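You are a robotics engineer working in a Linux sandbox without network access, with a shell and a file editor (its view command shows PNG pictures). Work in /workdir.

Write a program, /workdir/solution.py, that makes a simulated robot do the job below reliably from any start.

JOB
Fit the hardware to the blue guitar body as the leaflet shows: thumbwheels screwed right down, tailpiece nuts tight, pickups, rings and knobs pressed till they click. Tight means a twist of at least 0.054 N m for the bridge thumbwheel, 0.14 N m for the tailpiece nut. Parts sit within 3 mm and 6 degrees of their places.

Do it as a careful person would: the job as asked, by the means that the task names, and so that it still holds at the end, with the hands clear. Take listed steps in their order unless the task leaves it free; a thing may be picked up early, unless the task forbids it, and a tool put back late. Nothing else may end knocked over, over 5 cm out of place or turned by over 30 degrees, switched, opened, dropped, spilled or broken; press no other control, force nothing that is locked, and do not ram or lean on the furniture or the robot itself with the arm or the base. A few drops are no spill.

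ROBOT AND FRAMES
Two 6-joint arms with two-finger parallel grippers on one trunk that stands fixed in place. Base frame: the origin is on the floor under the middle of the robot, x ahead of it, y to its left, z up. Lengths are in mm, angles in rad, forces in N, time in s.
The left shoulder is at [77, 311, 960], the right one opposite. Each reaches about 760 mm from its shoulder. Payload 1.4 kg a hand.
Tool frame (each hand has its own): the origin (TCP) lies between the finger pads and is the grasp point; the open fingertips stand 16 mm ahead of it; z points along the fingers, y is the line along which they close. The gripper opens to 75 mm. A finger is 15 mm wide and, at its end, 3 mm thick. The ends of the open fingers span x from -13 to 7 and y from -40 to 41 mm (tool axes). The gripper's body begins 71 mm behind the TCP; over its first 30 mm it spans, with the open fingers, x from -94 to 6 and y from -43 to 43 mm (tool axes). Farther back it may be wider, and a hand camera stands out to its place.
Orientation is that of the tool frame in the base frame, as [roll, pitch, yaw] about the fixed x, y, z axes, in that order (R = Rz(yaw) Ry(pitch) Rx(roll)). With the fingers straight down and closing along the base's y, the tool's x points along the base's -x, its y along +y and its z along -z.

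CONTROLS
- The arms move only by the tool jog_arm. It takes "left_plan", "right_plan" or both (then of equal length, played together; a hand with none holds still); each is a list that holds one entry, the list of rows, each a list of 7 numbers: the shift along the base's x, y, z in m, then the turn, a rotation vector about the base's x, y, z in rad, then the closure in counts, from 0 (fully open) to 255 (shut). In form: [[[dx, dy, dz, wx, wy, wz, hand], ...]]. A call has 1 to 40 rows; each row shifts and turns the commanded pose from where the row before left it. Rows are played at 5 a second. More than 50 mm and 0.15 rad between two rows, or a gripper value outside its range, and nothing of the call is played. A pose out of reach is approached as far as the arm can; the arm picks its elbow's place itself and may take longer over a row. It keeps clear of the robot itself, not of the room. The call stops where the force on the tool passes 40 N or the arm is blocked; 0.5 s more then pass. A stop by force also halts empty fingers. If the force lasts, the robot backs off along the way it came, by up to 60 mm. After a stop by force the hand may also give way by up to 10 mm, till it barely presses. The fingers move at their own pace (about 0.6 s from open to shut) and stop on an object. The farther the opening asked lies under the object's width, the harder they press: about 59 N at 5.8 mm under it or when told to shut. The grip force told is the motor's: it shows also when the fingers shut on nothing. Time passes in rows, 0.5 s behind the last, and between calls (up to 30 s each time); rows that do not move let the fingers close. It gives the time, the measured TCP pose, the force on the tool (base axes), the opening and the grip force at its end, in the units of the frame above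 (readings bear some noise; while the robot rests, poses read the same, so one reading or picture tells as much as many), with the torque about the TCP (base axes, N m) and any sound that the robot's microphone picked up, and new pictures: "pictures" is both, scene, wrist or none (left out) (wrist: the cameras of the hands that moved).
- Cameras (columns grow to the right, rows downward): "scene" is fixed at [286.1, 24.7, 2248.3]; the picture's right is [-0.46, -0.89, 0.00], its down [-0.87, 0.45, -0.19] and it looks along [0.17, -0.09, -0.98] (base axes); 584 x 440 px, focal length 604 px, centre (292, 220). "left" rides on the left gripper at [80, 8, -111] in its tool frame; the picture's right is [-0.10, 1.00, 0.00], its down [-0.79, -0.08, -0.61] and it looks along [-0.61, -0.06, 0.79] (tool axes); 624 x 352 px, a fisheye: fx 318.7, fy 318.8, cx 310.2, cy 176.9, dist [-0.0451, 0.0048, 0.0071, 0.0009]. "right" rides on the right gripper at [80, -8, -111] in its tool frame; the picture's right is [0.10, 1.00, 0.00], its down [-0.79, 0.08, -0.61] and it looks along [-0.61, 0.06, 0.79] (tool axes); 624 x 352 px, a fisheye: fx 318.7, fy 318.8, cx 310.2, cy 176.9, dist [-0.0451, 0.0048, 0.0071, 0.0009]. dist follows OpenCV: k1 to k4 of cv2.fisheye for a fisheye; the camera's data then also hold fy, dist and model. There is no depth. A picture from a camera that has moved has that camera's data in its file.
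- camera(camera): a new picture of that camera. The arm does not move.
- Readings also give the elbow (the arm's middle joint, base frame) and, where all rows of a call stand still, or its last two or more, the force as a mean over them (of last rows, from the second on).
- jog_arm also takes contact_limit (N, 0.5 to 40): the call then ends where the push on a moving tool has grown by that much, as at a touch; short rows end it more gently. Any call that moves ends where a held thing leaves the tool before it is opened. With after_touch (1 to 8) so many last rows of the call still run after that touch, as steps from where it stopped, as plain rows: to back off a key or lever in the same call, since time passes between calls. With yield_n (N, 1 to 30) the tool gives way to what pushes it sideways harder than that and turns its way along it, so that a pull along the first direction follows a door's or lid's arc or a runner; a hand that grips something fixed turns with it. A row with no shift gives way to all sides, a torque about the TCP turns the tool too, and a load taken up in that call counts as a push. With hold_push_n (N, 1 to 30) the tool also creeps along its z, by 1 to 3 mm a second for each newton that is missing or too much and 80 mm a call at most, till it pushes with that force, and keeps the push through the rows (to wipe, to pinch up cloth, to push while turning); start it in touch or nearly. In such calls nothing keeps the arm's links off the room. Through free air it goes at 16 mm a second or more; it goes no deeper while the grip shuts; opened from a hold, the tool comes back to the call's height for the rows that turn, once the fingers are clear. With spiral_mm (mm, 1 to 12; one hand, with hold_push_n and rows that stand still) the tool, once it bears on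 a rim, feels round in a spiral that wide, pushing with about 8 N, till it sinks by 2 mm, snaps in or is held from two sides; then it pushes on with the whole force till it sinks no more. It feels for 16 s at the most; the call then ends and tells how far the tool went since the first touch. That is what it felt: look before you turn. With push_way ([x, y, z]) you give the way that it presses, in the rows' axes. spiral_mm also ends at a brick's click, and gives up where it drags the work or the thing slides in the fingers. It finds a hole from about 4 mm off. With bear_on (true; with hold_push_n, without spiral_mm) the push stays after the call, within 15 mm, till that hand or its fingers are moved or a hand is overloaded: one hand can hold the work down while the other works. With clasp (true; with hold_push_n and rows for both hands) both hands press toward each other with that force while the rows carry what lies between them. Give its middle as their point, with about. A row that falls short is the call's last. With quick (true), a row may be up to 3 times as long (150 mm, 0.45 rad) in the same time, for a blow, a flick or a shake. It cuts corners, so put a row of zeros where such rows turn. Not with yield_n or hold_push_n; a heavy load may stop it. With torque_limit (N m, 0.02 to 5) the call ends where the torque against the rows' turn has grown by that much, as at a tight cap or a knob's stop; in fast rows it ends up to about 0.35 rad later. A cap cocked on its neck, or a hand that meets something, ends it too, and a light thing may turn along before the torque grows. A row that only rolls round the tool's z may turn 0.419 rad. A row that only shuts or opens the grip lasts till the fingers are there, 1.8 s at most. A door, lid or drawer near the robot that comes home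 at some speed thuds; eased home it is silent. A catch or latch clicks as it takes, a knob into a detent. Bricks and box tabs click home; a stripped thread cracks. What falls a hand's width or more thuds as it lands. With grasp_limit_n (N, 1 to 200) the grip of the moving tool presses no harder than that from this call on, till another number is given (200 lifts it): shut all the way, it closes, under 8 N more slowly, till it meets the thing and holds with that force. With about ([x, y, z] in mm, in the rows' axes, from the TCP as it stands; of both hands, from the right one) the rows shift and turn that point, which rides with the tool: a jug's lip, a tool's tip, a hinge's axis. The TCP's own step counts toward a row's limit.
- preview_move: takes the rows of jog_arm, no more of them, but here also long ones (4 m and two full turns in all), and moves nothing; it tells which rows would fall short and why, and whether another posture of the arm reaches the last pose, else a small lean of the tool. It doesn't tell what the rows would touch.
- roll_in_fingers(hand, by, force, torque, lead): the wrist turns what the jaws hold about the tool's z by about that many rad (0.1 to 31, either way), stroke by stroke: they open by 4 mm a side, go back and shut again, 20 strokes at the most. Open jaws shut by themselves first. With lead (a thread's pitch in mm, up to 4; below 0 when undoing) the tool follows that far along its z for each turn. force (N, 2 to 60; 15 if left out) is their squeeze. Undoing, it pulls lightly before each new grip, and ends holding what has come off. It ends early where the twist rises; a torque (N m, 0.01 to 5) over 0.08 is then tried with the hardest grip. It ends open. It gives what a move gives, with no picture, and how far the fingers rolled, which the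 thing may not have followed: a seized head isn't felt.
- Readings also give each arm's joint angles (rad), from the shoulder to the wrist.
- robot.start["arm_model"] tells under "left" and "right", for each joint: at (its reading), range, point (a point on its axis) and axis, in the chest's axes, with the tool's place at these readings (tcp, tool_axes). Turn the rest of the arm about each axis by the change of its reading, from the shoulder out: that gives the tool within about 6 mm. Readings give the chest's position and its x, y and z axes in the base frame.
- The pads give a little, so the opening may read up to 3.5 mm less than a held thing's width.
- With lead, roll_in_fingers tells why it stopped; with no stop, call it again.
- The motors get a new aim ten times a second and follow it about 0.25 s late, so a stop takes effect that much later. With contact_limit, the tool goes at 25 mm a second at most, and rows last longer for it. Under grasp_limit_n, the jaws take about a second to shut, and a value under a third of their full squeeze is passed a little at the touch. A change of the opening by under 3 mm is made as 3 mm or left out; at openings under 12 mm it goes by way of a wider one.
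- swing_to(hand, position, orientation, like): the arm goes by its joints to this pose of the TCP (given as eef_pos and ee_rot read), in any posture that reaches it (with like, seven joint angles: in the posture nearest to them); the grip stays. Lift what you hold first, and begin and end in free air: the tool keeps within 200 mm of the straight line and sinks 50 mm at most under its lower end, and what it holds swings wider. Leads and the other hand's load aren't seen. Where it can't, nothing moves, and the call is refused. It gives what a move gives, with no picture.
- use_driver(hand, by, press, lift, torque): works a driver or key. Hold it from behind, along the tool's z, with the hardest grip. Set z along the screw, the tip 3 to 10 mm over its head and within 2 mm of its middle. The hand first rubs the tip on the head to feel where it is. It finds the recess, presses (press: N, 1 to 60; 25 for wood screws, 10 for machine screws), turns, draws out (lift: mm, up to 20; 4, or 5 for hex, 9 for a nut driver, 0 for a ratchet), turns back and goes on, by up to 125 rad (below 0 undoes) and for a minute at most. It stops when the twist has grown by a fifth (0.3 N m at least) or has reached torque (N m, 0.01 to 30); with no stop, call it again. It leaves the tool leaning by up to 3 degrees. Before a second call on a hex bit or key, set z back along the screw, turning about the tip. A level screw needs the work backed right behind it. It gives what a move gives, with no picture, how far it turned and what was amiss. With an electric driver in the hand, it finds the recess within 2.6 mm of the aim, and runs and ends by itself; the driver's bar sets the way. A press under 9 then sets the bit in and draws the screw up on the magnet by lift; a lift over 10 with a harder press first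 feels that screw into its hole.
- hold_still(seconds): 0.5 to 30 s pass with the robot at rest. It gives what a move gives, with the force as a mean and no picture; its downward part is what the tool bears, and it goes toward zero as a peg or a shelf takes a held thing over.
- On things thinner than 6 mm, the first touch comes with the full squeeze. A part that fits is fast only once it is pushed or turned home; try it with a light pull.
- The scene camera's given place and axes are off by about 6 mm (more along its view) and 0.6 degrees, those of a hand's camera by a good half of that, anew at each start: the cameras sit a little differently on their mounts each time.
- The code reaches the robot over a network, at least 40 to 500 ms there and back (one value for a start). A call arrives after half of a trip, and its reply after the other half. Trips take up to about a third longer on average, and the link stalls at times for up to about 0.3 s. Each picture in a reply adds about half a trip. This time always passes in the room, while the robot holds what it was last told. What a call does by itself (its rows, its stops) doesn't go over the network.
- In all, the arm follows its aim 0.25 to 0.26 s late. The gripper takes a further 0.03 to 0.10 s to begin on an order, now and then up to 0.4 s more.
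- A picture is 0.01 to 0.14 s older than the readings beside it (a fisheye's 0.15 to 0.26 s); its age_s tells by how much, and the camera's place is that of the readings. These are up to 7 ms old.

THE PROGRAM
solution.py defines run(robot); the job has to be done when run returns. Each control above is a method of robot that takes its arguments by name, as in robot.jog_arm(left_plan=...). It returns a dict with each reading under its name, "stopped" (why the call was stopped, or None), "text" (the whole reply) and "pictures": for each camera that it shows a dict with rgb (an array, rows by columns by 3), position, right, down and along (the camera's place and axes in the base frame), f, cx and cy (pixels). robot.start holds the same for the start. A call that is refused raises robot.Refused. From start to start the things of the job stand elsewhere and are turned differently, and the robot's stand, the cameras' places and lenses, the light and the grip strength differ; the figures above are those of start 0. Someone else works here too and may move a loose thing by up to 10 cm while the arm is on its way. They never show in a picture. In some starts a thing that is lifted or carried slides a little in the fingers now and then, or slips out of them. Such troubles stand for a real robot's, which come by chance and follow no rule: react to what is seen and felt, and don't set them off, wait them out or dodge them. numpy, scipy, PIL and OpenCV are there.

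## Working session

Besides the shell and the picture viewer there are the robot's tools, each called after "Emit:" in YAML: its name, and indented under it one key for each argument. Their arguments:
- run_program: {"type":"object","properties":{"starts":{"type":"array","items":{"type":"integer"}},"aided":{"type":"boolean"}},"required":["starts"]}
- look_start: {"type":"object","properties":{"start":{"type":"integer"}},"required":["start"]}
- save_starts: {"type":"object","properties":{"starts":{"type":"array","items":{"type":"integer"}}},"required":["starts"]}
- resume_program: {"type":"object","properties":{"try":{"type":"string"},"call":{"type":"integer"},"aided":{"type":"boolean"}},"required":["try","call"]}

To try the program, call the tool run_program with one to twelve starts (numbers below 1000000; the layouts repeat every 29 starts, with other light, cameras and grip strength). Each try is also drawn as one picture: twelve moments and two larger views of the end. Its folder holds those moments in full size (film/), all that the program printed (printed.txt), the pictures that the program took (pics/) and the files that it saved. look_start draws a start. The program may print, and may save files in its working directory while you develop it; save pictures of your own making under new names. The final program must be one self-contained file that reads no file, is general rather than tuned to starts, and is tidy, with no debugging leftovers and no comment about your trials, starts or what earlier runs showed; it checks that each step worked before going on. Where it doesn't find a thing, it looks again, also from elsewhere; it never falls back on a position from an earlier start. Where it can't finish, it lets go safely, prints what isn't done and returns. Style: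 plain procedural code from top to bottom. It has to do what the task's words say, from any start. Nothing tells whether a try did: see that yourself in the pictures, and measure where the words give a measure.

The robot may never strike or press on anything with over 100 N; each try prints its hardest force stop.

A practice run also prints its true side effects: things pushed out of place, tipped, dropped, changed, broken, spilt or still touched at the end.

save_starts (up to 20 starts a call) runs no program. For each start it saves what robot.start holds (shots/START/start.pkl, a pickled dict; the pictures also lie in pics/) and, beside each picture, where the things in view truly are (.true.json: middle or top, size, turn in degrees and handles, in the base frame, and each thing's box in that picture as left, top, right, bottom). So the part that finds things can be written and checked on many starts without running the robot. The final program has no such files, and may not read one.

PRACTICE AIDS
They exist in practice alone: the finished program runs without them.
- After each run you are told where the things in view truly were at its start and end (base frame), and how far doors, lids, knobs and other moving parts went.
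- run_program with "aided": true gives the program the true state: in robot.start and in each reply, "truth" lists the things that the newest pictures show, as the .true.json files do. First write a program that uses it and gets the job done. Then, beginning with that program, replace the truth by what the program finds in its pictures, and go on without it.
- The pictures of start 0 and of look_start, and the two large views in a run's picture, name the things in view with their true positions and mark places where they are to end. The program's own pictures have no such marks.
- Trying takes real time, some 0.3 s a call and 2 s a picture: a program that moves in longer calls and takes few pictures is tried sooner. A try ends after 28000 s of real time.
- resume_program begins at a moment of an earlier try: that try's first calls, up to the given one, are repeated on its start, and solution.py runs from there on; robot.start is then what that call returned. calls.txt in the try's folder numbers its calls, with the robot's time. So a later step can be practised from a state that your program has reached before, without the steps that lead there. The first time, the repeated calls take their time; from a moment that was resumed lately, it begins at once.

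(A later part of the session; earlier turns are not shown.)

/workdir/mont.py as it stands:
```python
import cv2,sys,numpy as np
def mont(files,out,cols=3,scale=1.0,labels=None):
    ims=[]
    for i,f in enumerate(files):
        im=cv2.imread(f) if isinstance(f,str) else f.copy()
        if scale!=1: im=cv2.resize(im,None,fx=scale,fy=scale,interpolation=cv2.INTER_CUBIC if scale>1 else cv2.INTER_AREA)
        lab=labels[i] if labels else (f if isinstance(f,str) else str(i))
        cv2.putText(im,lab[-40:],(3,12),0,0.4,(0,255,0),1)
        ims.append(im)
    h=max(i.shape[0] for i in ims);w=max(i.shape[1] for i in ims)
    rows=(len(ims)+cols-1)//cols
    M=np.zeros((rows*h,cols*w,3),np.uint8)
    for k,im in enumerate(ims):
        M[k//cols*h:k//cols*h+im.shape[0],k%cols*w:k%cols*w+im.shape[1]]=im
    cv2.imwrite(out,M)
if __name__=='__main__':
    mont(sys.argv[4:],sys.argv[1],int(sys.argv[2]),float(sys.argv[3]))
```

```bash
cd /workdir; cat > solution.py <<'E'
import numpy as np, pickle
from scipy.spatial.transform import Rotation as Rot
DOWN=np.array([[-1,0,0],[0,1,0],[0,0,-1.]])
def ori(yaw,tilt):
    return Rot.from_euler('z',yaw,degrees=True).as_matrix()@Rot.from_euler('y',-tilt,degrees=True).as_matrix()@DOWN
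def run(robot):
    st={'r':robot.start}
    def go(hand,p,R,grip=0,pic='wrist'):
        r=st['r']
        p0=np.array(r[hand+'_eef_pos']);R0=Rot.from_euler('xyz',r[hand+'_ee_rot']).as_matrix()
        d=np.array(p)-p0; w=Rot.from_matrix(R@R0.T).as_rotvec()
        n=int(max(np.linalg.norm(d)/35,np.linalg.norm(w)/0.12,1))+1
        rows=[list(d/n/1000)+list(w/n)+[grip]]*n+[[0]*6+[grip]]*2
        r=robot.jog_arm(**{hand+'_plan':[rows]},pictures=pic)
        st['r']=r
        print('GO',hand,p);print(r['text'])
        return r
    print(robot.start.keys()); print(robot.start['truth'])
    r=go('left',[450,200,950],ori(-15,0))
    print(r.keys())
    go('left',[560,120,920],ori(-20,20))
    go('left',[680,90,930],ori(-10,40))
    go('left',[740,60,900],ori(-10,45))
    go('left',[740,-30,900],ori(-20,45))
    go('left',[400,300,950],ori(0,0))
    go('right',[450,-200,950],ori(15,0))
    go('right',[680,-120,930],ori(10,40))
    go('right',[750,-130,900],ori(10,45))
    r=go('right',[500,-100,900],ori(20,10),pic='both')
    print(r['truth'])
    r=robot.preview_move(right_plan=[[[0.2,0,0,0,0,0,0]]]); print(r)
E
```

```text
(no output)
```

Emit:
run_program:
  starts: [0]
  aided: true

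```text
start 0: the program ran to its end; ended at 19 s after 11 calls; force stops 0; side effects: none; picture: runs/004_start0/film.png
truly, at the start (base frame, mm): saddle bridge middle [436.0, -425.0, 753.0], turned -91.0 degrees; stop tailpiece middle [437.0, -345.0, 753.0], turned -91.0 degrees; silver neck pickup middle [652.0, -429.0, 760.0], turned -91.0 degrees; pickup ring middle [547.0, -427.0, 750.0], turned -91.0 degrees; black bridge pickup middle [653.0, -349.0, 760.0], turned -91.0 degrees; pickup ring middle [548.0, -347.0, 750.0], turned -91.0 degrees; bridge thumbwheel middle [633.0, 326.0, 756.0], turned -90.0 degrees; tailpiece nut middle [586.0, 344.0, 753.0], turned 125.0 degrees; gold volume knob middle [434.0, 404.0, 748.0], turned 175.0 degrees; black tone knob middle [383.0, 349.0, 754.0], turned 126.0 degrees; bridge thumbwheel middle [633.0, 250.0, 756.0], turned -90.0 degrees; tailpiece nut middle [589.0, 249.0, 753.0], turned -126.0 degrees; gold volume knob middle [465.0, 242.0, 754.0], turned 107.0 degrees; black tone knob middle [425.0, 229.0, 754.0], turned -90.0 degrees; hand microphone middle [234.0, 419.0, 774.0], turned 94.0 degrees; cassette winder crank middle [240.0, 634.0, 792.0], turned to -0.0 degrees (shut 0.0, open 360.0)
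truly, at the end (base frame, mm): saddle bridge middle [436.0, -425.0, 753.0], turned -91.0 degrees; stop tailpiece middle [437.0, -345.0, 753.0], turned -91.0 degrees; silver neck pickup middle [652.0, -429.0, 760.0], turned -91.0 degrees; pickup ring middle [547.0, -427.0, 750.0], turned -91.0 degrees; black bridge pickup middle [653.0, -349.0, 760.0], turned -91.0 degrees; pickup ring middle [548.0, -347.0, 750.0], turned -91.0 degrees; bridge thumbwheel middle [633.0, 326.0, 756.0], turned -90.0 degrees; tailpiece nut middle [586.0, 344.0, 753.0], turned 125.0 degrees; gold volume knob middle [434.0, 404.0, 748.0], turned 175.0 degrees; black tone knob middle [383.0, 349.0, 754.0], turned 126.0 degrees; bridge thumbwheel middle [633.0, 250.0, 756.0], turned -90.0 degrees; tailpiece nut middle [589.0, 249.0, 753.0], turned -126.0 degrees; gold volume knob middle [465.0, 242.0, 754.0], turned 107.0 degrees; black tone knob middle [425.0, 229.0, 754.0], turned -90.0 degrees; blue guitar body middle [660.0, -50.0, 777.0], turned -90.0 degrees; knob tray middle [528.0, 288.0, 749.0], turned -90.0 degrees
truly, parts that move: cassette winder crank turns from 0 (shut) to 360 (open) degrees: -0 at the start, -0 to -0 on the way, -0 at the end
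ll short': 'row 1 (row 1: joint 4 at its end (1 is at the shoulder); short by 180.0 mm and 0.0 rad; no clear posture reaches the last pose from here)', 'truth': [{'name': 'saddle bridge', 'centre': [436.0, -425.0, 753.0], 'size': [14.0, 88.0, 14.0], 'yaw': -91.0, 'tilt': 0, 'foot_top_z': [746.0, 760.0]}, {'name': 'stop tailpiece', 'centre': [437.0, -345.0, 753.0], 'size': [19.0, 104.0, 14.0], 'yaw': -91.0, 'tilt': 0, 'foot_top_z': [746.0, 760.0]}, {'name': 'silver neck pickup', 'centre': [652.0, -429.0, 760.0], 'size': [38.0, 70.0, 28.0], 'yaw': -91.0, 'tilt': 0, 'foot_top_z': [746.0, 774.0]}, {'name': 'pickup ring', 'centre': [547.0, -427.0, 750.0], 'size': [46.0, 90.0, 8.0], 'yaw': -91.0, 'tilt': 0, 'foot_top_z': [746.0, 754.0]}, {'name': 'black bridge pickup', 'centre': [653.0, -349.0, 760.0], 'size': [38.0, 70.0, 28.0], 'yaw': -91.0, 'tilt': 0, 'foot_top_z': [746.0, 774.0]}, {'name': 'pickup ring', 'centre': [548.0, -347.0, 750.0], 'size': [46.0, 90.0, 8.0], 'yaw': -91.0, 'tilt': 0, 'foot_top_z': [746.0, 754.0]}, {'name': 'bridge thumbwheel', 'centre': [633.0, 326.0, 756.0], 'size': [21.0, 20.0, 6.0], 'yaw': -90.0, 'tilt': 0, 'foot_top_z': [753.0, 759.0]}, {'name': 'tailpiece nut', 'centre': [586.0, 344.0, 753.0], 'size': [19.0, 19.0, 15.0], 'yaw': 125.0, 'tilt': 0, 'foot_top_z': [746.0, 761.0]}, {'name': 'gold volume knob', 'centre': [434.0, 404.0, 748.0], 'size': [25.0, 25.0, 16.0], 'yaw': 175.0, 'tilt': 0, 'foot_top_z': [740.0, 756.0]}, {'name': 'black tone knob', 'centre': [383.0, 349.0, 754.0], 'size': [25.0, 25.0, 16.0], 'yaw': 126.0, 'tilt': 0, 'foot_top_z': [746.0, 762.0]}, {'name': 'bridge thumbwheel', 'centre': [633.0, 250.0, 756.0], 'size': [21.0, 20.0, 6.0], 'yaw': -90.0, 'tilt': 0, 'foot_top_z': [753.0, 759.0]}, {'name': 'tailpiece nut', 'centre': [589.0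, 249.0, 753.0], 'size': [19.0, 19.0, 15.0], 'yaw': -126.0, 'tilt': 0, 'foot_top_z': [746.0, 761.0]}, {'name': 'gold volume knob', 'centre': [465.0, 242.0, 754.0], 'size': [25.0, 25.0, 16.0], 'yaw': 107.0, 'tilt': 0, 'foot_top_z': [746.0, 762.0]}, {'name': 'black tone knob', 'centre': [425.0, 229.0, 754.0], 'size': [25.0, 25.0, 16.0], 'yaw': -90.0, 'tilt': 0, 'foot_top_z': [746.0, 762.0]}, {'name': 'blue guitar body', 'centre': [660.0, -50.0, 777.0], 'size': [441.0, 327.0, 74.0], 'yaw': -90.0, 'tilt': 0, 'foot_top_z': [740.0, 814.0]}, {'name': 'knob tray', 'centre': [528.0, 288.0, 749.0], 'size': [180.0, 335.0, 18.0], 'yaw': -90.0, 'tilt': 0, 'foot_top_z': [740.0, 757.0]}], 'pictures': {}}
```

```bash
cd /workdir; ls runs/004_start0 runs/004_start0/pics runs/004_start0/film; cat runs/004_start0/calls.txt | cut -c1-300; cut -c1-400 runs/004_start0/printed.txt | grep -v "^right_\|chest" | head -120
```

```text
runs/004_start0:
calls.txt
film
film.png
pics
printed.txt
solution.py

runs/004_start0/film:
00_0s.png
01_0s.png
02_5s.png
03_5s.png
04_11s.png
05_11s.png
06_17s.png
07_17s.png
08_18s.png
09_18s.png
10_19s.png
11_19s.png

runs/004_start0/pics:
000_left.json
000_left.png
000_right.json
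000_right.png
000_scene.json
000_scene.png
001_left.json
001_left.png
002_left.json
002_left.png
004_left.json
004_left.png
005_left.json
005_left.png
006_left.json
006_left.png
007_left.json
007_left.png
009_right.json
009_right.png
010_right.json
010_right.png
011_right.json
011_right.png
013_right.json
013_right.png
013_scene.json
013_scene.png
1 3.0 s jog_arm
2 5.2 s jog_arm
3 6.1 s jog_arm
4 7.0 s jog_arm
5 7.9 s jog_arm
6 10.7 s jog_arm
7 13.8 s jog_arm
8 15.6 s jog_arm
9 16.5 s jog_arm
10 18.5 s jog_arm
11 18.8 s preview_move
[{'name': 'saddle bridge', 'centre': [436.0, -425.0, 753.0], 'size': [14.0, 88.0, 14.0], 'yaw': -91.0, 'tilt': 0, 'foot_top_z': [746.0, 760.0]}, {'name': 'stop tailpiece', 'centre': [437.0, -345.0, 753.0], 'size': [19.0, 104.0, 14.0], 'yaw': -91.0, 'tilt': 0, 'foot_top_z': [746.0, 760.0]}, {'name': 'silver neck pickup', 'centre': [652.0, -429.0, 760.0], 'size': [38.0, 70.0, 28.0], 'yaw': -91.0, 't
GO left [450, 200, 950]
time: 3.0
left_eef_pos: [449.1, 201.5, 951.2]
left_ee_rot: [-3.141, 0.003, 2.877]
left_contact_force: [-3.1, 0.0, -0.4]
left_mean force: [-4.82, 1.14, -1.6]
left_moment: [-0.02, -0.01, 0.0]
left_width: 74.9
left_grip_force: 0.0
left_joint angles: [0.25, 0.721, 0.0, 0.958, 1.459, 1.571, -0.014]
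left_elbow: [247.9, 252.0, 1157.9]
left joints allow a turn about the tool's z of: [2.094, -2.094]
dict_keys(['stopped', 'text', 'time', 'left_eef_pos', 'left_ee_rot', 'left_contact_force', 'left_mean force', 'left_moment', 'left_width', 'left_grip_force', 'left_joint angles', 'left_elbow', 'right_eef_pos', 'right_ee_rot', 'right_contact_force', 'right_mean force', 'right_moment', 'right_width', 'right_grip_force', 'right_joint angles', 'right_elbow', "left joints allow a turn about the tool's 
GO left [560, 120, 920]
time: 5.2
left_eef_pos: [560.7, 120.3, 925.8]
left_ee_rot: [-3.14, 0.351, 2.799]
left_contact_force: [3.0, -1.8, 1.0]
left_mean force: [-2.18, 0.61, -0.07]
left_moment: [0.03, 0.04, -0.01]
left_width: 74.9
left_grip_force: 0.1
left_joint angles: [0.344, 1.07, 0.0, 0.419, 1.304, 1.571, 0.002]
left_elbow: [297.1, 214.8, 1087.0]
left joints allow a turn about the tool's z of: [2.094, -2.094]
GO left [680, 90, 930]
time: 6.1
left_eef_pos: [571.9, 116.8, 920.9]
left_ee_rot: [3.14, 0.382, 2.813]
left_contact_force: [-2.5, 1.4, -0.5]
left_moment: [-0.04, 0.01, -0.01]
left_width: 74.9
left_grip_force: 0.0
left_joint angles: [0.344, 1.127, 0.0, 0.332, 1.3, 1.578, 0.016]
left_elbow: [303.1, 213.1, 1073.0]
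left hand out of reach, approached as far as the arm can: row 1 (row 1: the arm can't take that pose from this posture; short by 17.0 mm and 0.052 rad)
left joints allow a turn about the tool's z of: [2.094, -2.094]
GO left [740, 60, 900]
time: 7.0
left_eef_pos: [581.1, 113.4, 928.9]
left_ee_rot: [3.136, 0.431, 2.817]
left_contact_force: [-3.4, 0.6, 0.7]
left_moment: [-0.05, -0.04, -0.01]
left_width: 74.9
left_grip_force: 0.1
left_joint angles: [0.347, 1.133, 0.0, 0.298, 1.281, 1.585, 0.021]
left_elbow: [304.0, 212.2, 1072.2]
left hand out of reach, approached as far as the arm can: row 1 (row 1: the arm can't take that pose from this posture; short by 26.0 mm and 0.052 rad)
left joints allow a turn about the tool's z of: [2.094, -2.094]
GO left [740, -30, 900]
time: 7.9
left_eef_pos: [578.8, 112.8, 919.6]
left_ee_rot: [3.138, 0.408, 2.817]
left_contact_force: [-2.1, 1.0, 0.2]
left_moment: [-0.04, -0.06, 0.02]
left_width: 74.9
left_grip_force: 0.0
left_joint angles: [0.349, 1.154, 0.0, 0.29, 1.29, 1.585, 0.021]
left_elbow: [306.0, 210.9, 1067.0]
left hand out of reach, approached as far as the arm can: row 1 (row 1: the arm can't take that pose from this posture; short by 27.0 mm and 0.035 rad)
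left joints allow a turn about the tool's z of: [2.094, -2.094]
GO left [400, 300, 950]
time: 10.7
left_eef_pos: [403.7, 297.5, 945.7]
left_ee_rot: [3.14, 0.012, -3.138]
left_contact_force: [2.0, -0.4, -0.5]
left_mean force: [3.63, -0.2, 1.05]
left_moment: [-0.02, -0.03, 0.03]
left_width: 74.9
left_grip_force: 0.0
left_joint angles: [0.007, 0.442, 0.0, 1.417, 1.271, 1.573, 0.01]
left_elbow: [193.0, 299.1, 1198.9]
left joints allow a turn about the tool's z of: [2.094, -2.094]
GO right [450, -200, 950]
time: 13.8
left_eef_pos: [403.6, 297.4, 945.6]
left_ee_rot: [3.14, 0.012, -3.14]
left_contact_force: [1.2, -0.9, 0.6]
left_mean force: [2.08, 0.15, 0.56]
left_moment: [0.01, -0.01, 0.01]
left_width: 74.9
left_grip_force: 0.2
left_joint angles: [0.007, 0.442, 0.0, 1.419, 1.271, 1.573, 0.01]
left_elbow: [193.0, 299.1, 1198.9]
right joints allow a turn about the tool's z of: [2.094, -2.094]
GO right [680, -120, 930]
time: 15.6
left_eef_pos: [403.5, 297.6, 945.6]
left_ee_rot: [3.14, 0.012, -3.138]
left_contact_force: [1.9, 0.1, -1.2]
left_moment: [-0.01, -0.02, 0.04]
left_width: 74.9
left_grip_force: 0.0
left_joint angles: [0.007, 0.442, 0.0, 1.419, 1.271, 1.573, 0.01]
left_elbow: [193.0, 299.1, 1198.9]
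right hand out of reach, approached as far as the arm can: row 5 (row 5: the arm can't take that pose from this posture; short by 26.0 mm and 0.07 rad)
right joints allow a turn about the tool's z of: [1.92, -2.094]
GO right [750, -130, 900]
time: 16.5
left_eef_pos: [403.5, 297.5, 945.6]
left_ee_rot: [3.14, 0.012, -3.138]
left_contact_force: [2.8, 0.6, 1.0]
left_moment: [0.01, -0.06, -0.01]
left_width: 74.9
left_grip_force: 0.1
left_joint angles: [0.007, 0.442, 0.0, 1.419, 1.271, 1.573, 0.01]
left_elbow: [193.0, 299.1, 1198.9]
right hand out of reach, approached as far as the arm can: row 1 (row 1: the arm can't take that pose from this posture; short by 32.0 mm and 0.07 rad)
right joints allow a turn about the tool's z of: [1.92, -2.094]
GO right [500, -100, 900]
time: 18.5
left_eef_pos: [403.4, 297.6, 945.6]
left_ee_rot: [3.14, 0.012, -3.138]
left_contact_force: [1.3, -0.7, 0.3]
left_mean force: [1.59, -0.27, 0.27]
left_moment: [-0.02, -0.05, 0.02]
left_width: 74.9
left_grip_force: 0.0
left_joint angles: [0.007, 0.442, 0.0, 1.419, 1.271, 1.573, 0.01]
```

View /workdir/runs/004_start0/film.png

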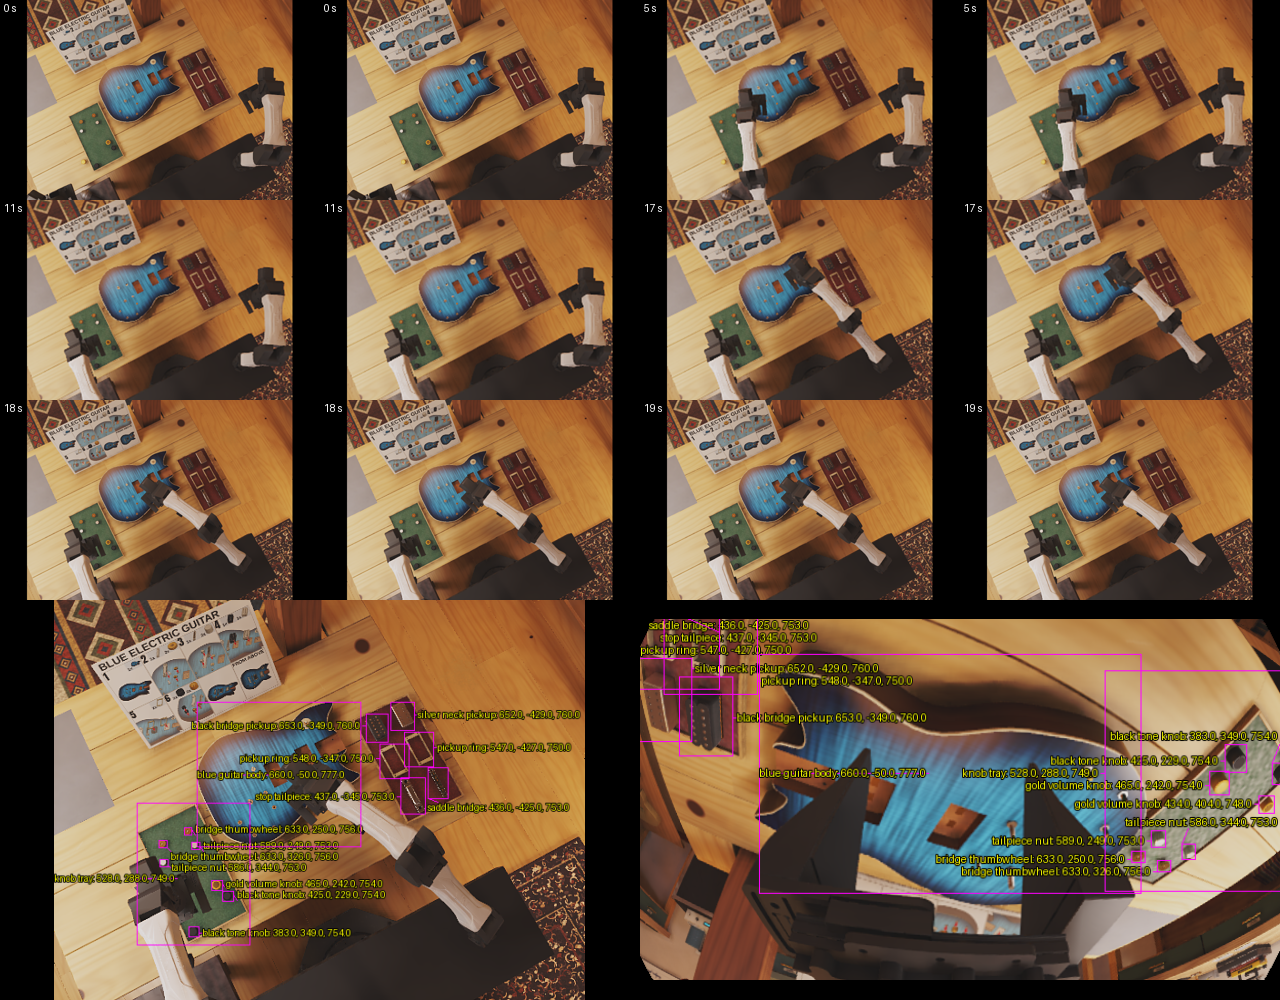

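```bash
cd /workdir; python3 - <<'E'
import cv2
from mont import mont
fs=['001_left','002_left','005_left','007_left','009_right','011_right']
mont([cv2.rotate(cv2.imread(f'runs/004_start0/pics/{f}.png'),cv2.ROTATE_180) for f in fs],'v/a.png',2,1.5,fs)
E
python3 - <<'E'
import pickle,numpy as np
for s in (0,1,5,9):
    d=pickle.load(open(f'/workdir/shots/{s}/start.pkl','rb'))
    print(d['arm_model']['left'])
E
```

```text
{'at': [-0.58626, 0.07802, 0.0, 1.60082, 1.45403, 1.58476, -0.58189], 'range': [[-2.58309, 3.01942], [-1.53589, 2.05949], [0.0, 0.0], [0.03491, 3.05433], [-1.53589, 1.53589], [0.03491, 3.10669], [-2.05949, 2.05949]], 'point': [[60.0, 300.0, -40.9], [76.7, 311.0, 0.0], [76.7, 311.0, 0.0], [93.8, 322.4, 263.2], [302.1, 460.8, 296.4], [335.5, 483.0, 222.8], [302.6, 461.7, 187.1]], 'axis': [[0.0, 0.0, -1.0], [-0.5532, 0.833, 0.0], [0.0, 0.0, 0.0], [-0.5532, 0.833, 0.0], [-0.5532, 0.833, 0.0], [0.833, 0.5532, 0.0087], [0.0004, -0.0164, 0.9999]], 'slides': [False, False, False, False, False, False, False], 'tcp': [258.6, 463.7, 56.2], 'tool_axes': [[-1.0, -0.0043, 0.0003], [-0.0043, 0.9999, 0.0164], [-0.0004, 0.0164, -0.9999]]}
{'at': [0.27053, 0.21537, 0.0, 1.61408, 1.31179, 1.56661, 0.26965], 'range': [[-2.58309, 3.01942], [-1.53589, 2.05949], [0.0, 0.0], [0.03491, 3.05433], [-1.53589, 1.53589], [0.03491, 3.10669], [-2.05949, 2.05949]], 'point': [[60.0, 300.0, -40.9], [79.3, 294.6, 0.0], [79.3, 294.6, 0.0], [133.6, 279.6, 257.9], [376.7, 212.2, 253.2], [414.7, 201.6, 179.3], [376.7, 212.1, 143.9]], 'axis': [[0.0, 0.0, -1.0], [0.2672, 0.9636, 0.0], [0.0, 0.0, 0.0], [0.2672, 0.9636, 0.0], [0.2672, 0.9636, 0.0], [0.9636, -0.2672, 0.0004], [0.0007, 0.0041, 1.0]], 'slides': [False, False, False, False, False, False, False], 'tcp': [332.6, 211.6, 13.0], 'tool_axes':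 [[-1.0, 0.0008, 0.0007], [0.0008, 1.0, -0.0041], [-0.0007, -0.0041, -1.0]]}
{'at': [-0.8793, 0.06301, 0.0, 1.78914, 1.28142, 1.58022, -0.87825], 'range': [[-2.58309, 3.01942], [-1.53589, 2.05949], [0.0, 0.0], [0.03491, 3.05433], [-1.53589, 1.53589], [0.03491, 3.10669], [-2.05949, 2.05949]], 'point': [[60.0, 300.0, -40.9], [72.8, 315.4, 0.0], [72.8, 315.4, 0.0], [83.4, 328.2, 263.5], [244.1, 522.3, 253.1], [269.6, 553.2, 179.4], [244.4, 523.2, 143.8]], 'axis': [[0.0, 0.0, -1.0], [-0.7703, 0.6377, 0.0], [0.0, 0.0, 0.0], [-0.7703, 0.6377, 0.0], [-0.7703, 0.6377, 0.0], [0.6376, 0.7703, 0.008], [0.0022, -0.0122, 0.9999]], 'slides': [False, False, False, False, False, False, False], 'tcp': [200.1, 524.8, 12.9], 'tool_axes': [[-1.0, -0.0011, 0.0021], [-0.0011, 0.9999, 0.0122], [-0.0022, 0.0122, -0.9999]]}
{'at': [-0.69621, 0.06493, 0.0, 1.78652, 1.2809, 1.58493, -0.69324], 'range': [[-2.58309, 3.01942], [-1.53589, 2.05949], [0.0, 0.0], [0.03491, 3.05433], [-1.53589, 1.53589], [0.03491, 3.10669], [-2.05949, 2.05949]], 'point': [[60.0, 300.0, -40.9], [75.4, 312.8, 0.0], [75.4, 312.8, 0.0], [88.5, 323.8, 263.4], [281.9, 485.4, 253.2], [312.7, 511.2, 179.6], [282.3, 486.5, 143.9]], 'axis': [[0.0, 0.0, -1.0], [-0.6413, 0.7673, 0.0], [0.0, 0.0, 0.0], [-0.6413, 0.7673, 0.0], [-0.6413, 0.7673, 0.0], [0.7673, 0.6413, 0.0092], [0.002, -0.0167, 0.9999]], 'slides': [False, False, False, False, False, False, False], 'tcp': [238.1, 488.5, 13.0], 'tool_axes': [[-1.0, -0.003, 0.0019], [-0.003, 0.9999, 0.0167], [-0.002, 0.0167, -0.9999]]}
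```

View /workdir/v/a.png

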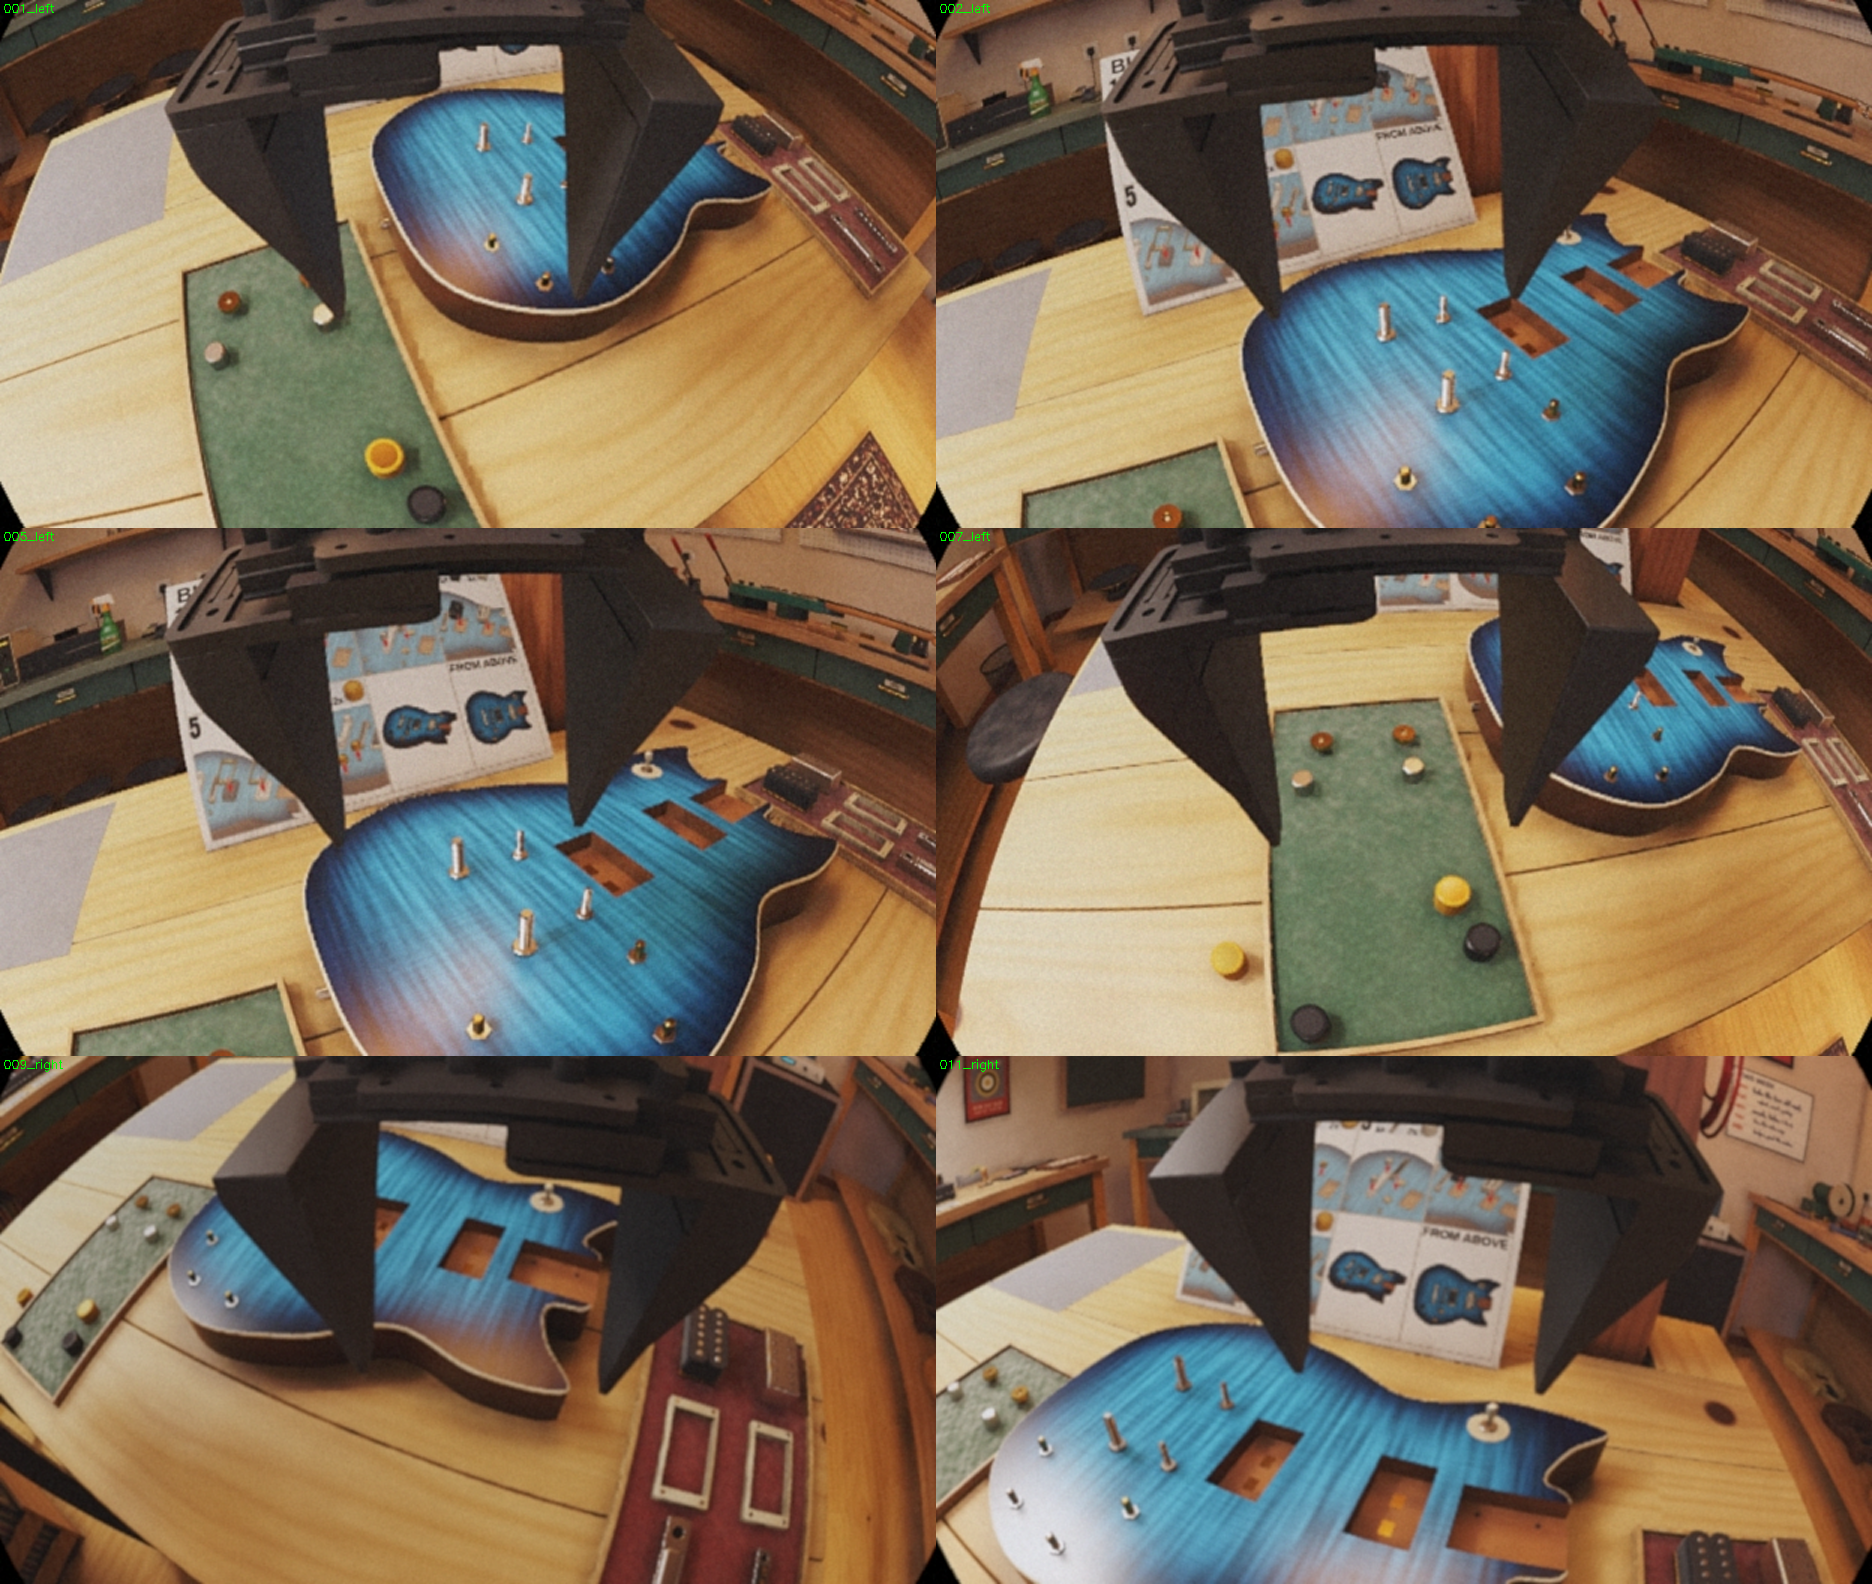

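```bash
cd /workdir; cat > kin.py <<'E'
import numpy as np
from scipy.spatial.transform import Rotation as Rot
from scipy.optimize import least_squares
DOWN=np.array([[-1,0,0],[0,1,0],[0,0,-1.]])
def ori(yaw,tilt,side=0):
    return Rot.from_euler('z',yaw,degrees=True).as_matrix()@Rot.from_euler('y',-tilt,degrees=True).as_matrix()@Rot.from_euler('x',side,degrees=True).as_matrix()@DOWN
IDX=[0,1,3,4,5,6]
def rodr(a,t):
    K=np.array([[0,-a[2],a[1]],[a[2],0,-a[0]],[-a[1],a[0],0]])
    return np.eye(3)+np.sin(t)*K+(1-np.cos(t))*K@K
def fk(m,q,chest=np.array([0,0,960.])):
    R=np.eye(3);t=np.zeros(3);pts=[]
    for k,i in enumerate(IDX):
        a=np.array(m['axis'][i]);a=a/np.linalg.norm(a);p=np.array(m['point'][i])
        pts.append((R@p+t+chest,R@a))
        Q=rodr(a,q[k]-m['at'][i])
        t=t+R@(p-Q@p);R=R@Q
    U,_,V=np.linalg.svd(np.array(m['tool_axes']).T)
    return R@np.array(m['tcp'])+t+chest,R@U@V,pts
def ik(m,p,R,q0=None,margin=0.03):
    lo=np.array([m['range'][i][0] for i in IDX])+margin;hi=np.array([m['range'][i][1] for i in IDX])-margin
    lo[2]=0.45
    q=np.array([0,0.8,1.2,1.1,1.57,0]) if q0 is None else np.array(q0,float)
    for it in range(60):
        pp,RR,pts=fk(m,q)
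        e=np.r_[p-pp,200*Rot.from_matrix(R@RR.T).as_rotvec()]
        J=np.array([np.r_[np.cross(a,pp-o),200*a] for o,a in pts]).T
        if np.linalg.norm(e)<0.05: break
        dq=np.linalg.solve(J.T@J+4*np.eye(6),J.T@e)
        dq*=min(1,0.4/np.abs(dq).max())
        q=np.clip(q+dq,lo,hi)
    return q,np.linalg.norm(e)
E
python3 - <<'E'
import pickle,numpy as np
from kin import *
d=pickle.load(open('shots/0/start.pkl','rb'));m=d['arm_model']['left']
p,R,_=fk(m,[0.344, 1.127,  0.332, 1.3, 1.578, 0.016]);print(p,Rot.from_matrix(R).as_euler('xyz'))
p,R,_=fk(m,[0.25, 0.721,  0.958, 1.459, 1.571, -0.014]);print(p,Rot.from_matrix(R).as_euler('xyz'))
for z in (750,800,850,900,950):
  out=[]
  for t in (0,10,20,30,40,50,60,70,80,90):
    r=400
    while ik(m,np.array([60+r,300,z]),ori(0,t))[1]<1: r+=5
    out.append(r-5)
  print(z,out)
E
```

```text
[572.42240249 116.96827869 921.02492413] [3.14087103 0.38268742 2.81470227]
[448.92297453 201.38080769 951.08316033] [3.14141963 0.00362294 2.87746287]
750 [485, 530, 570, 615, 650, 685, 715, 395, 395, 395]
800 [480, 520, 565, 610, 650, 685, 715, 740, 395, 395]
850 [470, 510, 555, 600, 640, 680, 715, 740, 395, 395]
900 [450, 495, 540, 585, 630, 670, 710, 740, 760, 395]
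950 [410, 470, 515, 565, 610, 655, 695, 730, 755, 770]
```

```bash
cd /workdir; cat > ex1.py <<'E'
def run(robot):
    st={'r':robot.start}
    def go(hand,p,R,grip=0,pic='wrist'):
        r=st['r']
        p0=np.array(r[hand+'_eef_pos']);R0=Rot.from_euler('xyz',r[hand+'_ee_rot']).as_matrix()
        d=np.array(p)-p0; w=Rot.from_matrix(R@R0.T).as_rotvec()
        n=int(max(np.linalg.norm(d)/30,np.linalg.norm(w)/0.1,1))+1
        rows=[list(d/n/1000)+list(w/n)+[grip]]*n+[[0]*6+[grip]]*2
        r=robot.jog_arm(**{hand+'_plan':[rows]},pictures=pic)
        st['r']=r
        print('GO',hand,p,r[hand+'_eef_pos'],r['stopped'],[l for l in r['text'].split('\n') if 'reach' in l])
        return r
    def pol(hand,az,rad,z,tilt,**k):
        y0=300 if hand=='left' else -300
        return go(hand,[60+rad*np.cos(np.radians(az)),y0+rad*np.sin(np.radians(az)),z],ori(az,tilt),**k)
    pol('left',-10,520,950,35,pic='none')
    pol('left',-8,680,950,62)
    pol('left',-8,735,950,78)
    pol('left',-15,735,950,78)
    pol('left',-22,735,950,78)
    pol('left',-22,720,900,70)
    pol('left',-15,720,900,70)
    pol('left',-8,720,900,70)
    pol('left',-8,720,1000,78)
    pol('left',-15,720,1000,78)
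    pol('left',-22,720,1000,78)
    pol('left',0,520,950,35,pic='none')
    pol('right',25,520,950,35,pic='none')
    pol('right',20,680,950,62)
    pol('right',20,735,950,78)
    pol('right',14,735,950,78)
    pol('right',14,720,1000,78)
    pol('right',22,720,1000,78)
    pol('right',18,720,900,70)
E
cat kin.py ex1.py > solution.py
```

```text
(no output)
```

Emit:
run_program:
  starts: [1]

```text
start 1: the program ran to its end; ended at 37 s after 19 calls; force stops 0; side effects: none; picture: runs/005_start1/film.png
truly, at the start (base frame, mm): saddle bridge middle [359.0, -339.0, 753.0], turned -90.0 degrees; stop tailpiece middle [359.0, -259.0, 753.0], turned -90.0 degrees; silver neck pickup middle [586.0, -345.0, 760.0], turned -177.0 degrees; pickup ring middle [470.0, -339.0, 750.0], turned -90.0 degrees; black bridge pickup middle [575.0, -260.0, 760.0], turned -90.0 degrees; pickup ring middle [470.0, -259.0, 750.0], turned -90.0 degrees; bridge thumbwheel middle [583.0, 426.0, 756.0], turned -90.0 degrees; tailpiece nut middle [515.0, 454.0, 753.0], turned -93.0 degrees; gold volume knob middle [514.0, 506.0, 748.0], turned 93.0 degrees; black tone knob middle [386.0, 514.0, 748.0], turned -83.0 degrees; bridge thumbwheel middle [583.0, 350.0, 756.0], turned -90.0 degrees; tailpiece nut middle [513.0, 350.0, 753.0], turned -90.0 degrees; gold volume knob middle [437.0, 316.0, 754.0], turned 113.0 degrees; black tone knob middle [363.0, 344.0, 754.0], turned -170.0 degrees; knob tray middle [478.0, 388.0, 749.0], turned -90.0 degrees; blue guitar body middle [610.0, 50.0, 777.0], turned -90.0 degrees
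truly, at the end (base frame, mm): stop tailpiece middle [359.0, -259.0, 753.0], turned -90.0 degrees; silver neck pickup middle [586.0, -345.0, 760.0], turned -177.0 degrees; pickup ring middle [470.0, -339.0, 750.0], turned -90.0 degrees; pickup ring middle [470.0, -259.0, 750.0], turned -90.0 degrees; gold volume knob middle [514.0, 506.0, 748.0], turned 93.0 degrees; black tone knob middle [386.0, 514.0, 748.0], turned -83.0 degrees; gold volume knob middle [437.0, 316.0, 754.0], turned 113.0 degrees; black tone knob middle [363.0, 344.0, 754.0], turned -170.0 degrees; knob tray middle [478.0, 388.0, 749.0], turned -90.0 degrees; blue guitar body middle [610.0, 50.0, 777.0], turned -90.0 degrees; guitar leaflet middle [942.0, 145.0, 873.0], turned -92.0 degrees; pickup tray middle [462.0, -299.0, 746.0], turned -90.0 degrees; coiled lead middle [1010.0, -280.0, 1130.0], turned 0.0 degrees
GO left [np.float64(572.1000315663482), np.float64(209.70294761319622), 950] [569.7, 209.8, 951.9] None []
GO left [np.float64(733.3822867442678), np.float64(205.36229134715552), 950] [735.1, 205.4, 950.6] None []
GO left [np.float64(787.8470305250543), np.float64(197.70777079435192), 950] [787.1, 199.0, 947.9] None []
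GO left [np.float64(769.9554823224652), np.float64(109.76800184964725), 950] [773.2, 110.2, 953.4] None []
GO left [np.float64(741.4801331065887), np.float64(24.664153839304674), 950] [739.8, 23.0, 940.9] None []
GO left [np.float64(727.572375288087), np.float64(30.283252740543332), 900] [727.3, 28.6, 907.5] None []
GO left [np.float64(755.4665949281292), np.float64(113.65028752618508), 900] [756.4, 113.7, 904.0] None []
GO left [np.float64(772.9930094939307), np.float64(199.79536730875287), 900] [771.5, 199.2, 896.2] None []
GO left [np.float64(772.9930094939307), np.float64(199.79536730875287), 1000] [774.3, 200.5, 988.7] None []
GO left [np.float64(755.4665949281292), np.float64(113.65028752618508), 1000] [754.7, 114.8, 1002.9] None []
GO left [np.float64(727.572375288087), np.float64(30.283252740543332), 1000] [730.2, 31.8, 1010.0] None []
GO left [np.float64(580.0), np.float64(300.0), 950] [576.5, 299.5, 942.2] None []
GO right [np.float64(531.2800492590579), np.float64(-80.2385038948363), 950] [529.3, -81.1, 949.6] None []
GO right [np.float64(698.9909821344178), np.float64(-67.42630253854529), 950] [697.4, -64.6, 951.3] None []
GO right [np.float64(750.6740762776427), np.float64(-48.6151946556335), 950] [752.5, -49.0, 950.3] None []
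GO right [np.float64(773.1673588128574), np.float64(-122.1874067342442), 950] [774.0, -122.9, 946.9] None []
GO right [np.float64(758.6129229187175), np.float64(-125.81623516823925), 1000] [760.7, -126.7, 1003.6] None []
GO right [np.float64(727.572375288087), np.float64(-30.283252740543332), 1000] [726.3, -30.1, 998.6] None []
GO right [np.float64(744.7606917325105), np.float64(-77.50776405003788), 900] [745.1, -77.0, 902.7] None []
```

```bash
cd /workdir; ls runs/005_start1/pics/*.png; python3 - <<'E'
import cv2,glob
from mont import mont
fs=sorted(glob.glob('runs/005_start1/pics/0*_[lr]*.png'))[2:]
fs=[fs[i] for i in (1,2,7,8,11,13)]
mont([cv2.rotate(cv2.imread(f),cv2.ROTATE_180) for f in fs],'v/a.png',2,1.5,fs)
E
```

```text
runs/005_start1/pics/000_left.png
runs/005_start1/pics/000_right.png
runs/005_start1/pics/000_scene.png
runs/005_start1/pics/002_left.png
runs/005_start1/pics/004_left.png
runs/005_start1/pics/005_left.png
runs/005_start1/pics/006_left.png
runs/005_start1/pics/008_left.png
runs/005_start1/pics/009_left.png
runs/005_start1/pics/010_left.png
runs/005_start1/pics/011_left.png
runs/005_start1/pics/013_left.png
runs/005_start1/pics/014_left.png
runs/005_start1/pics/018_right.png
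runs/005_start1/pics/019_right.png
runs/005_start1/pics/021_right.png
runs/005_start1/pics/022_right.png
runs/005_start1/pics/023_right.png
runs/005_start1/pics/025_right.png
```

View /workdir/v/a.png

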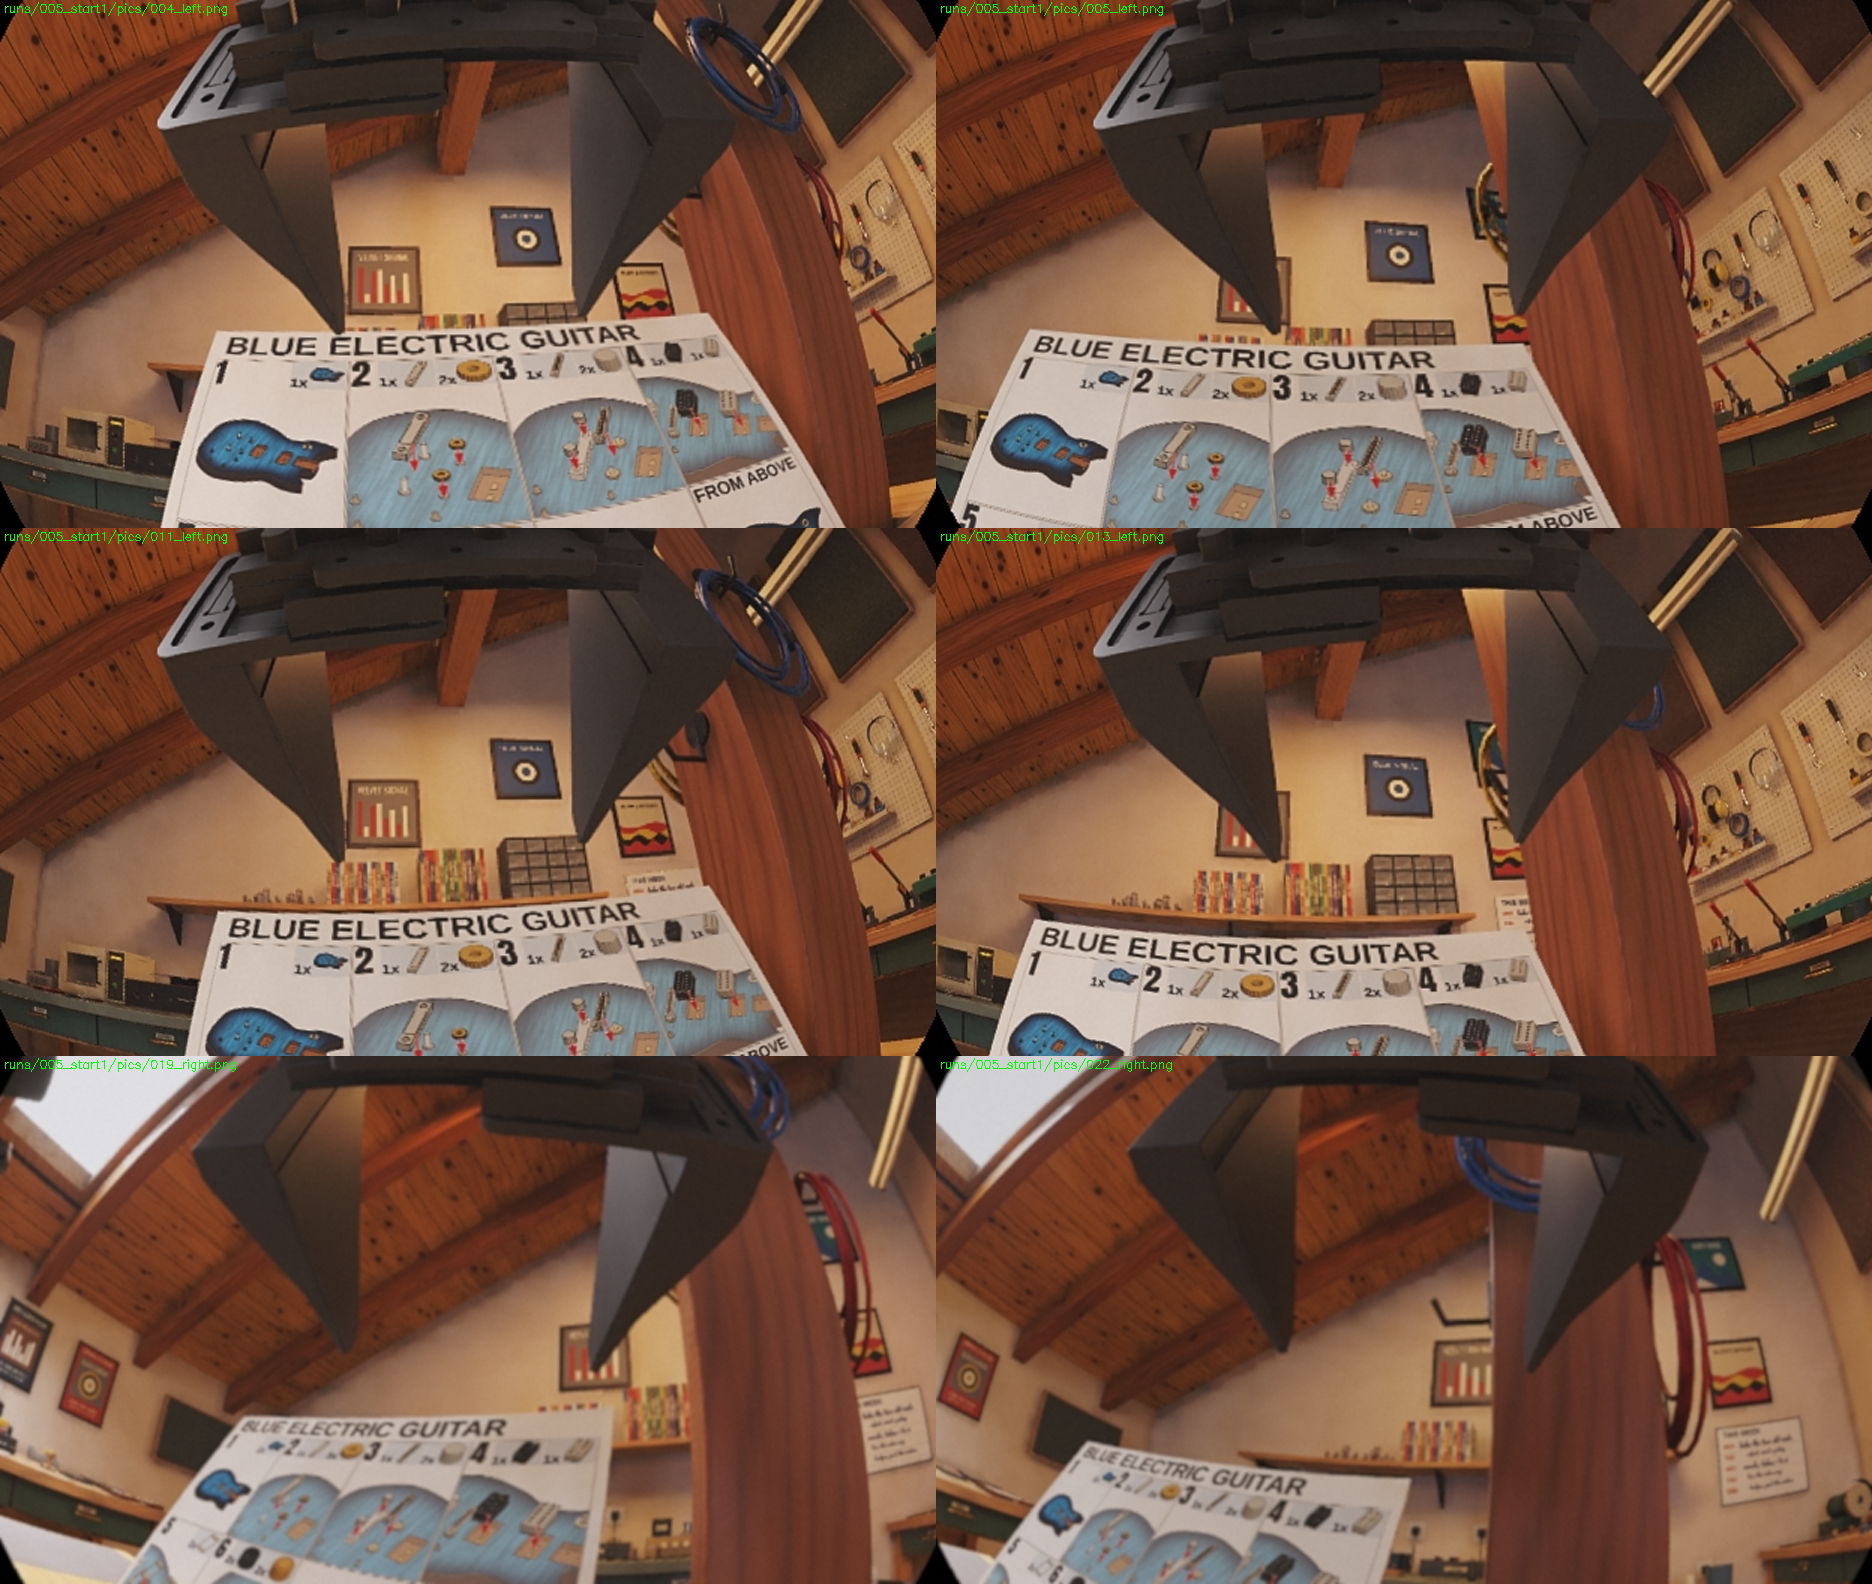

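```bash
cd /workdir; python3 - <<'E'
import cv2,glob
from mont import mont
fs=['002_left','008_left','009_left','010_left']
mont([cv2.rotate(cv2.imread(f'runs/005_start1/pics/{f}.png'),cv2.ROTATE_180)[150:,80:560] for f in fs],'v/a.png',1,2.6,fs)
E
```

```text
(no output)
```

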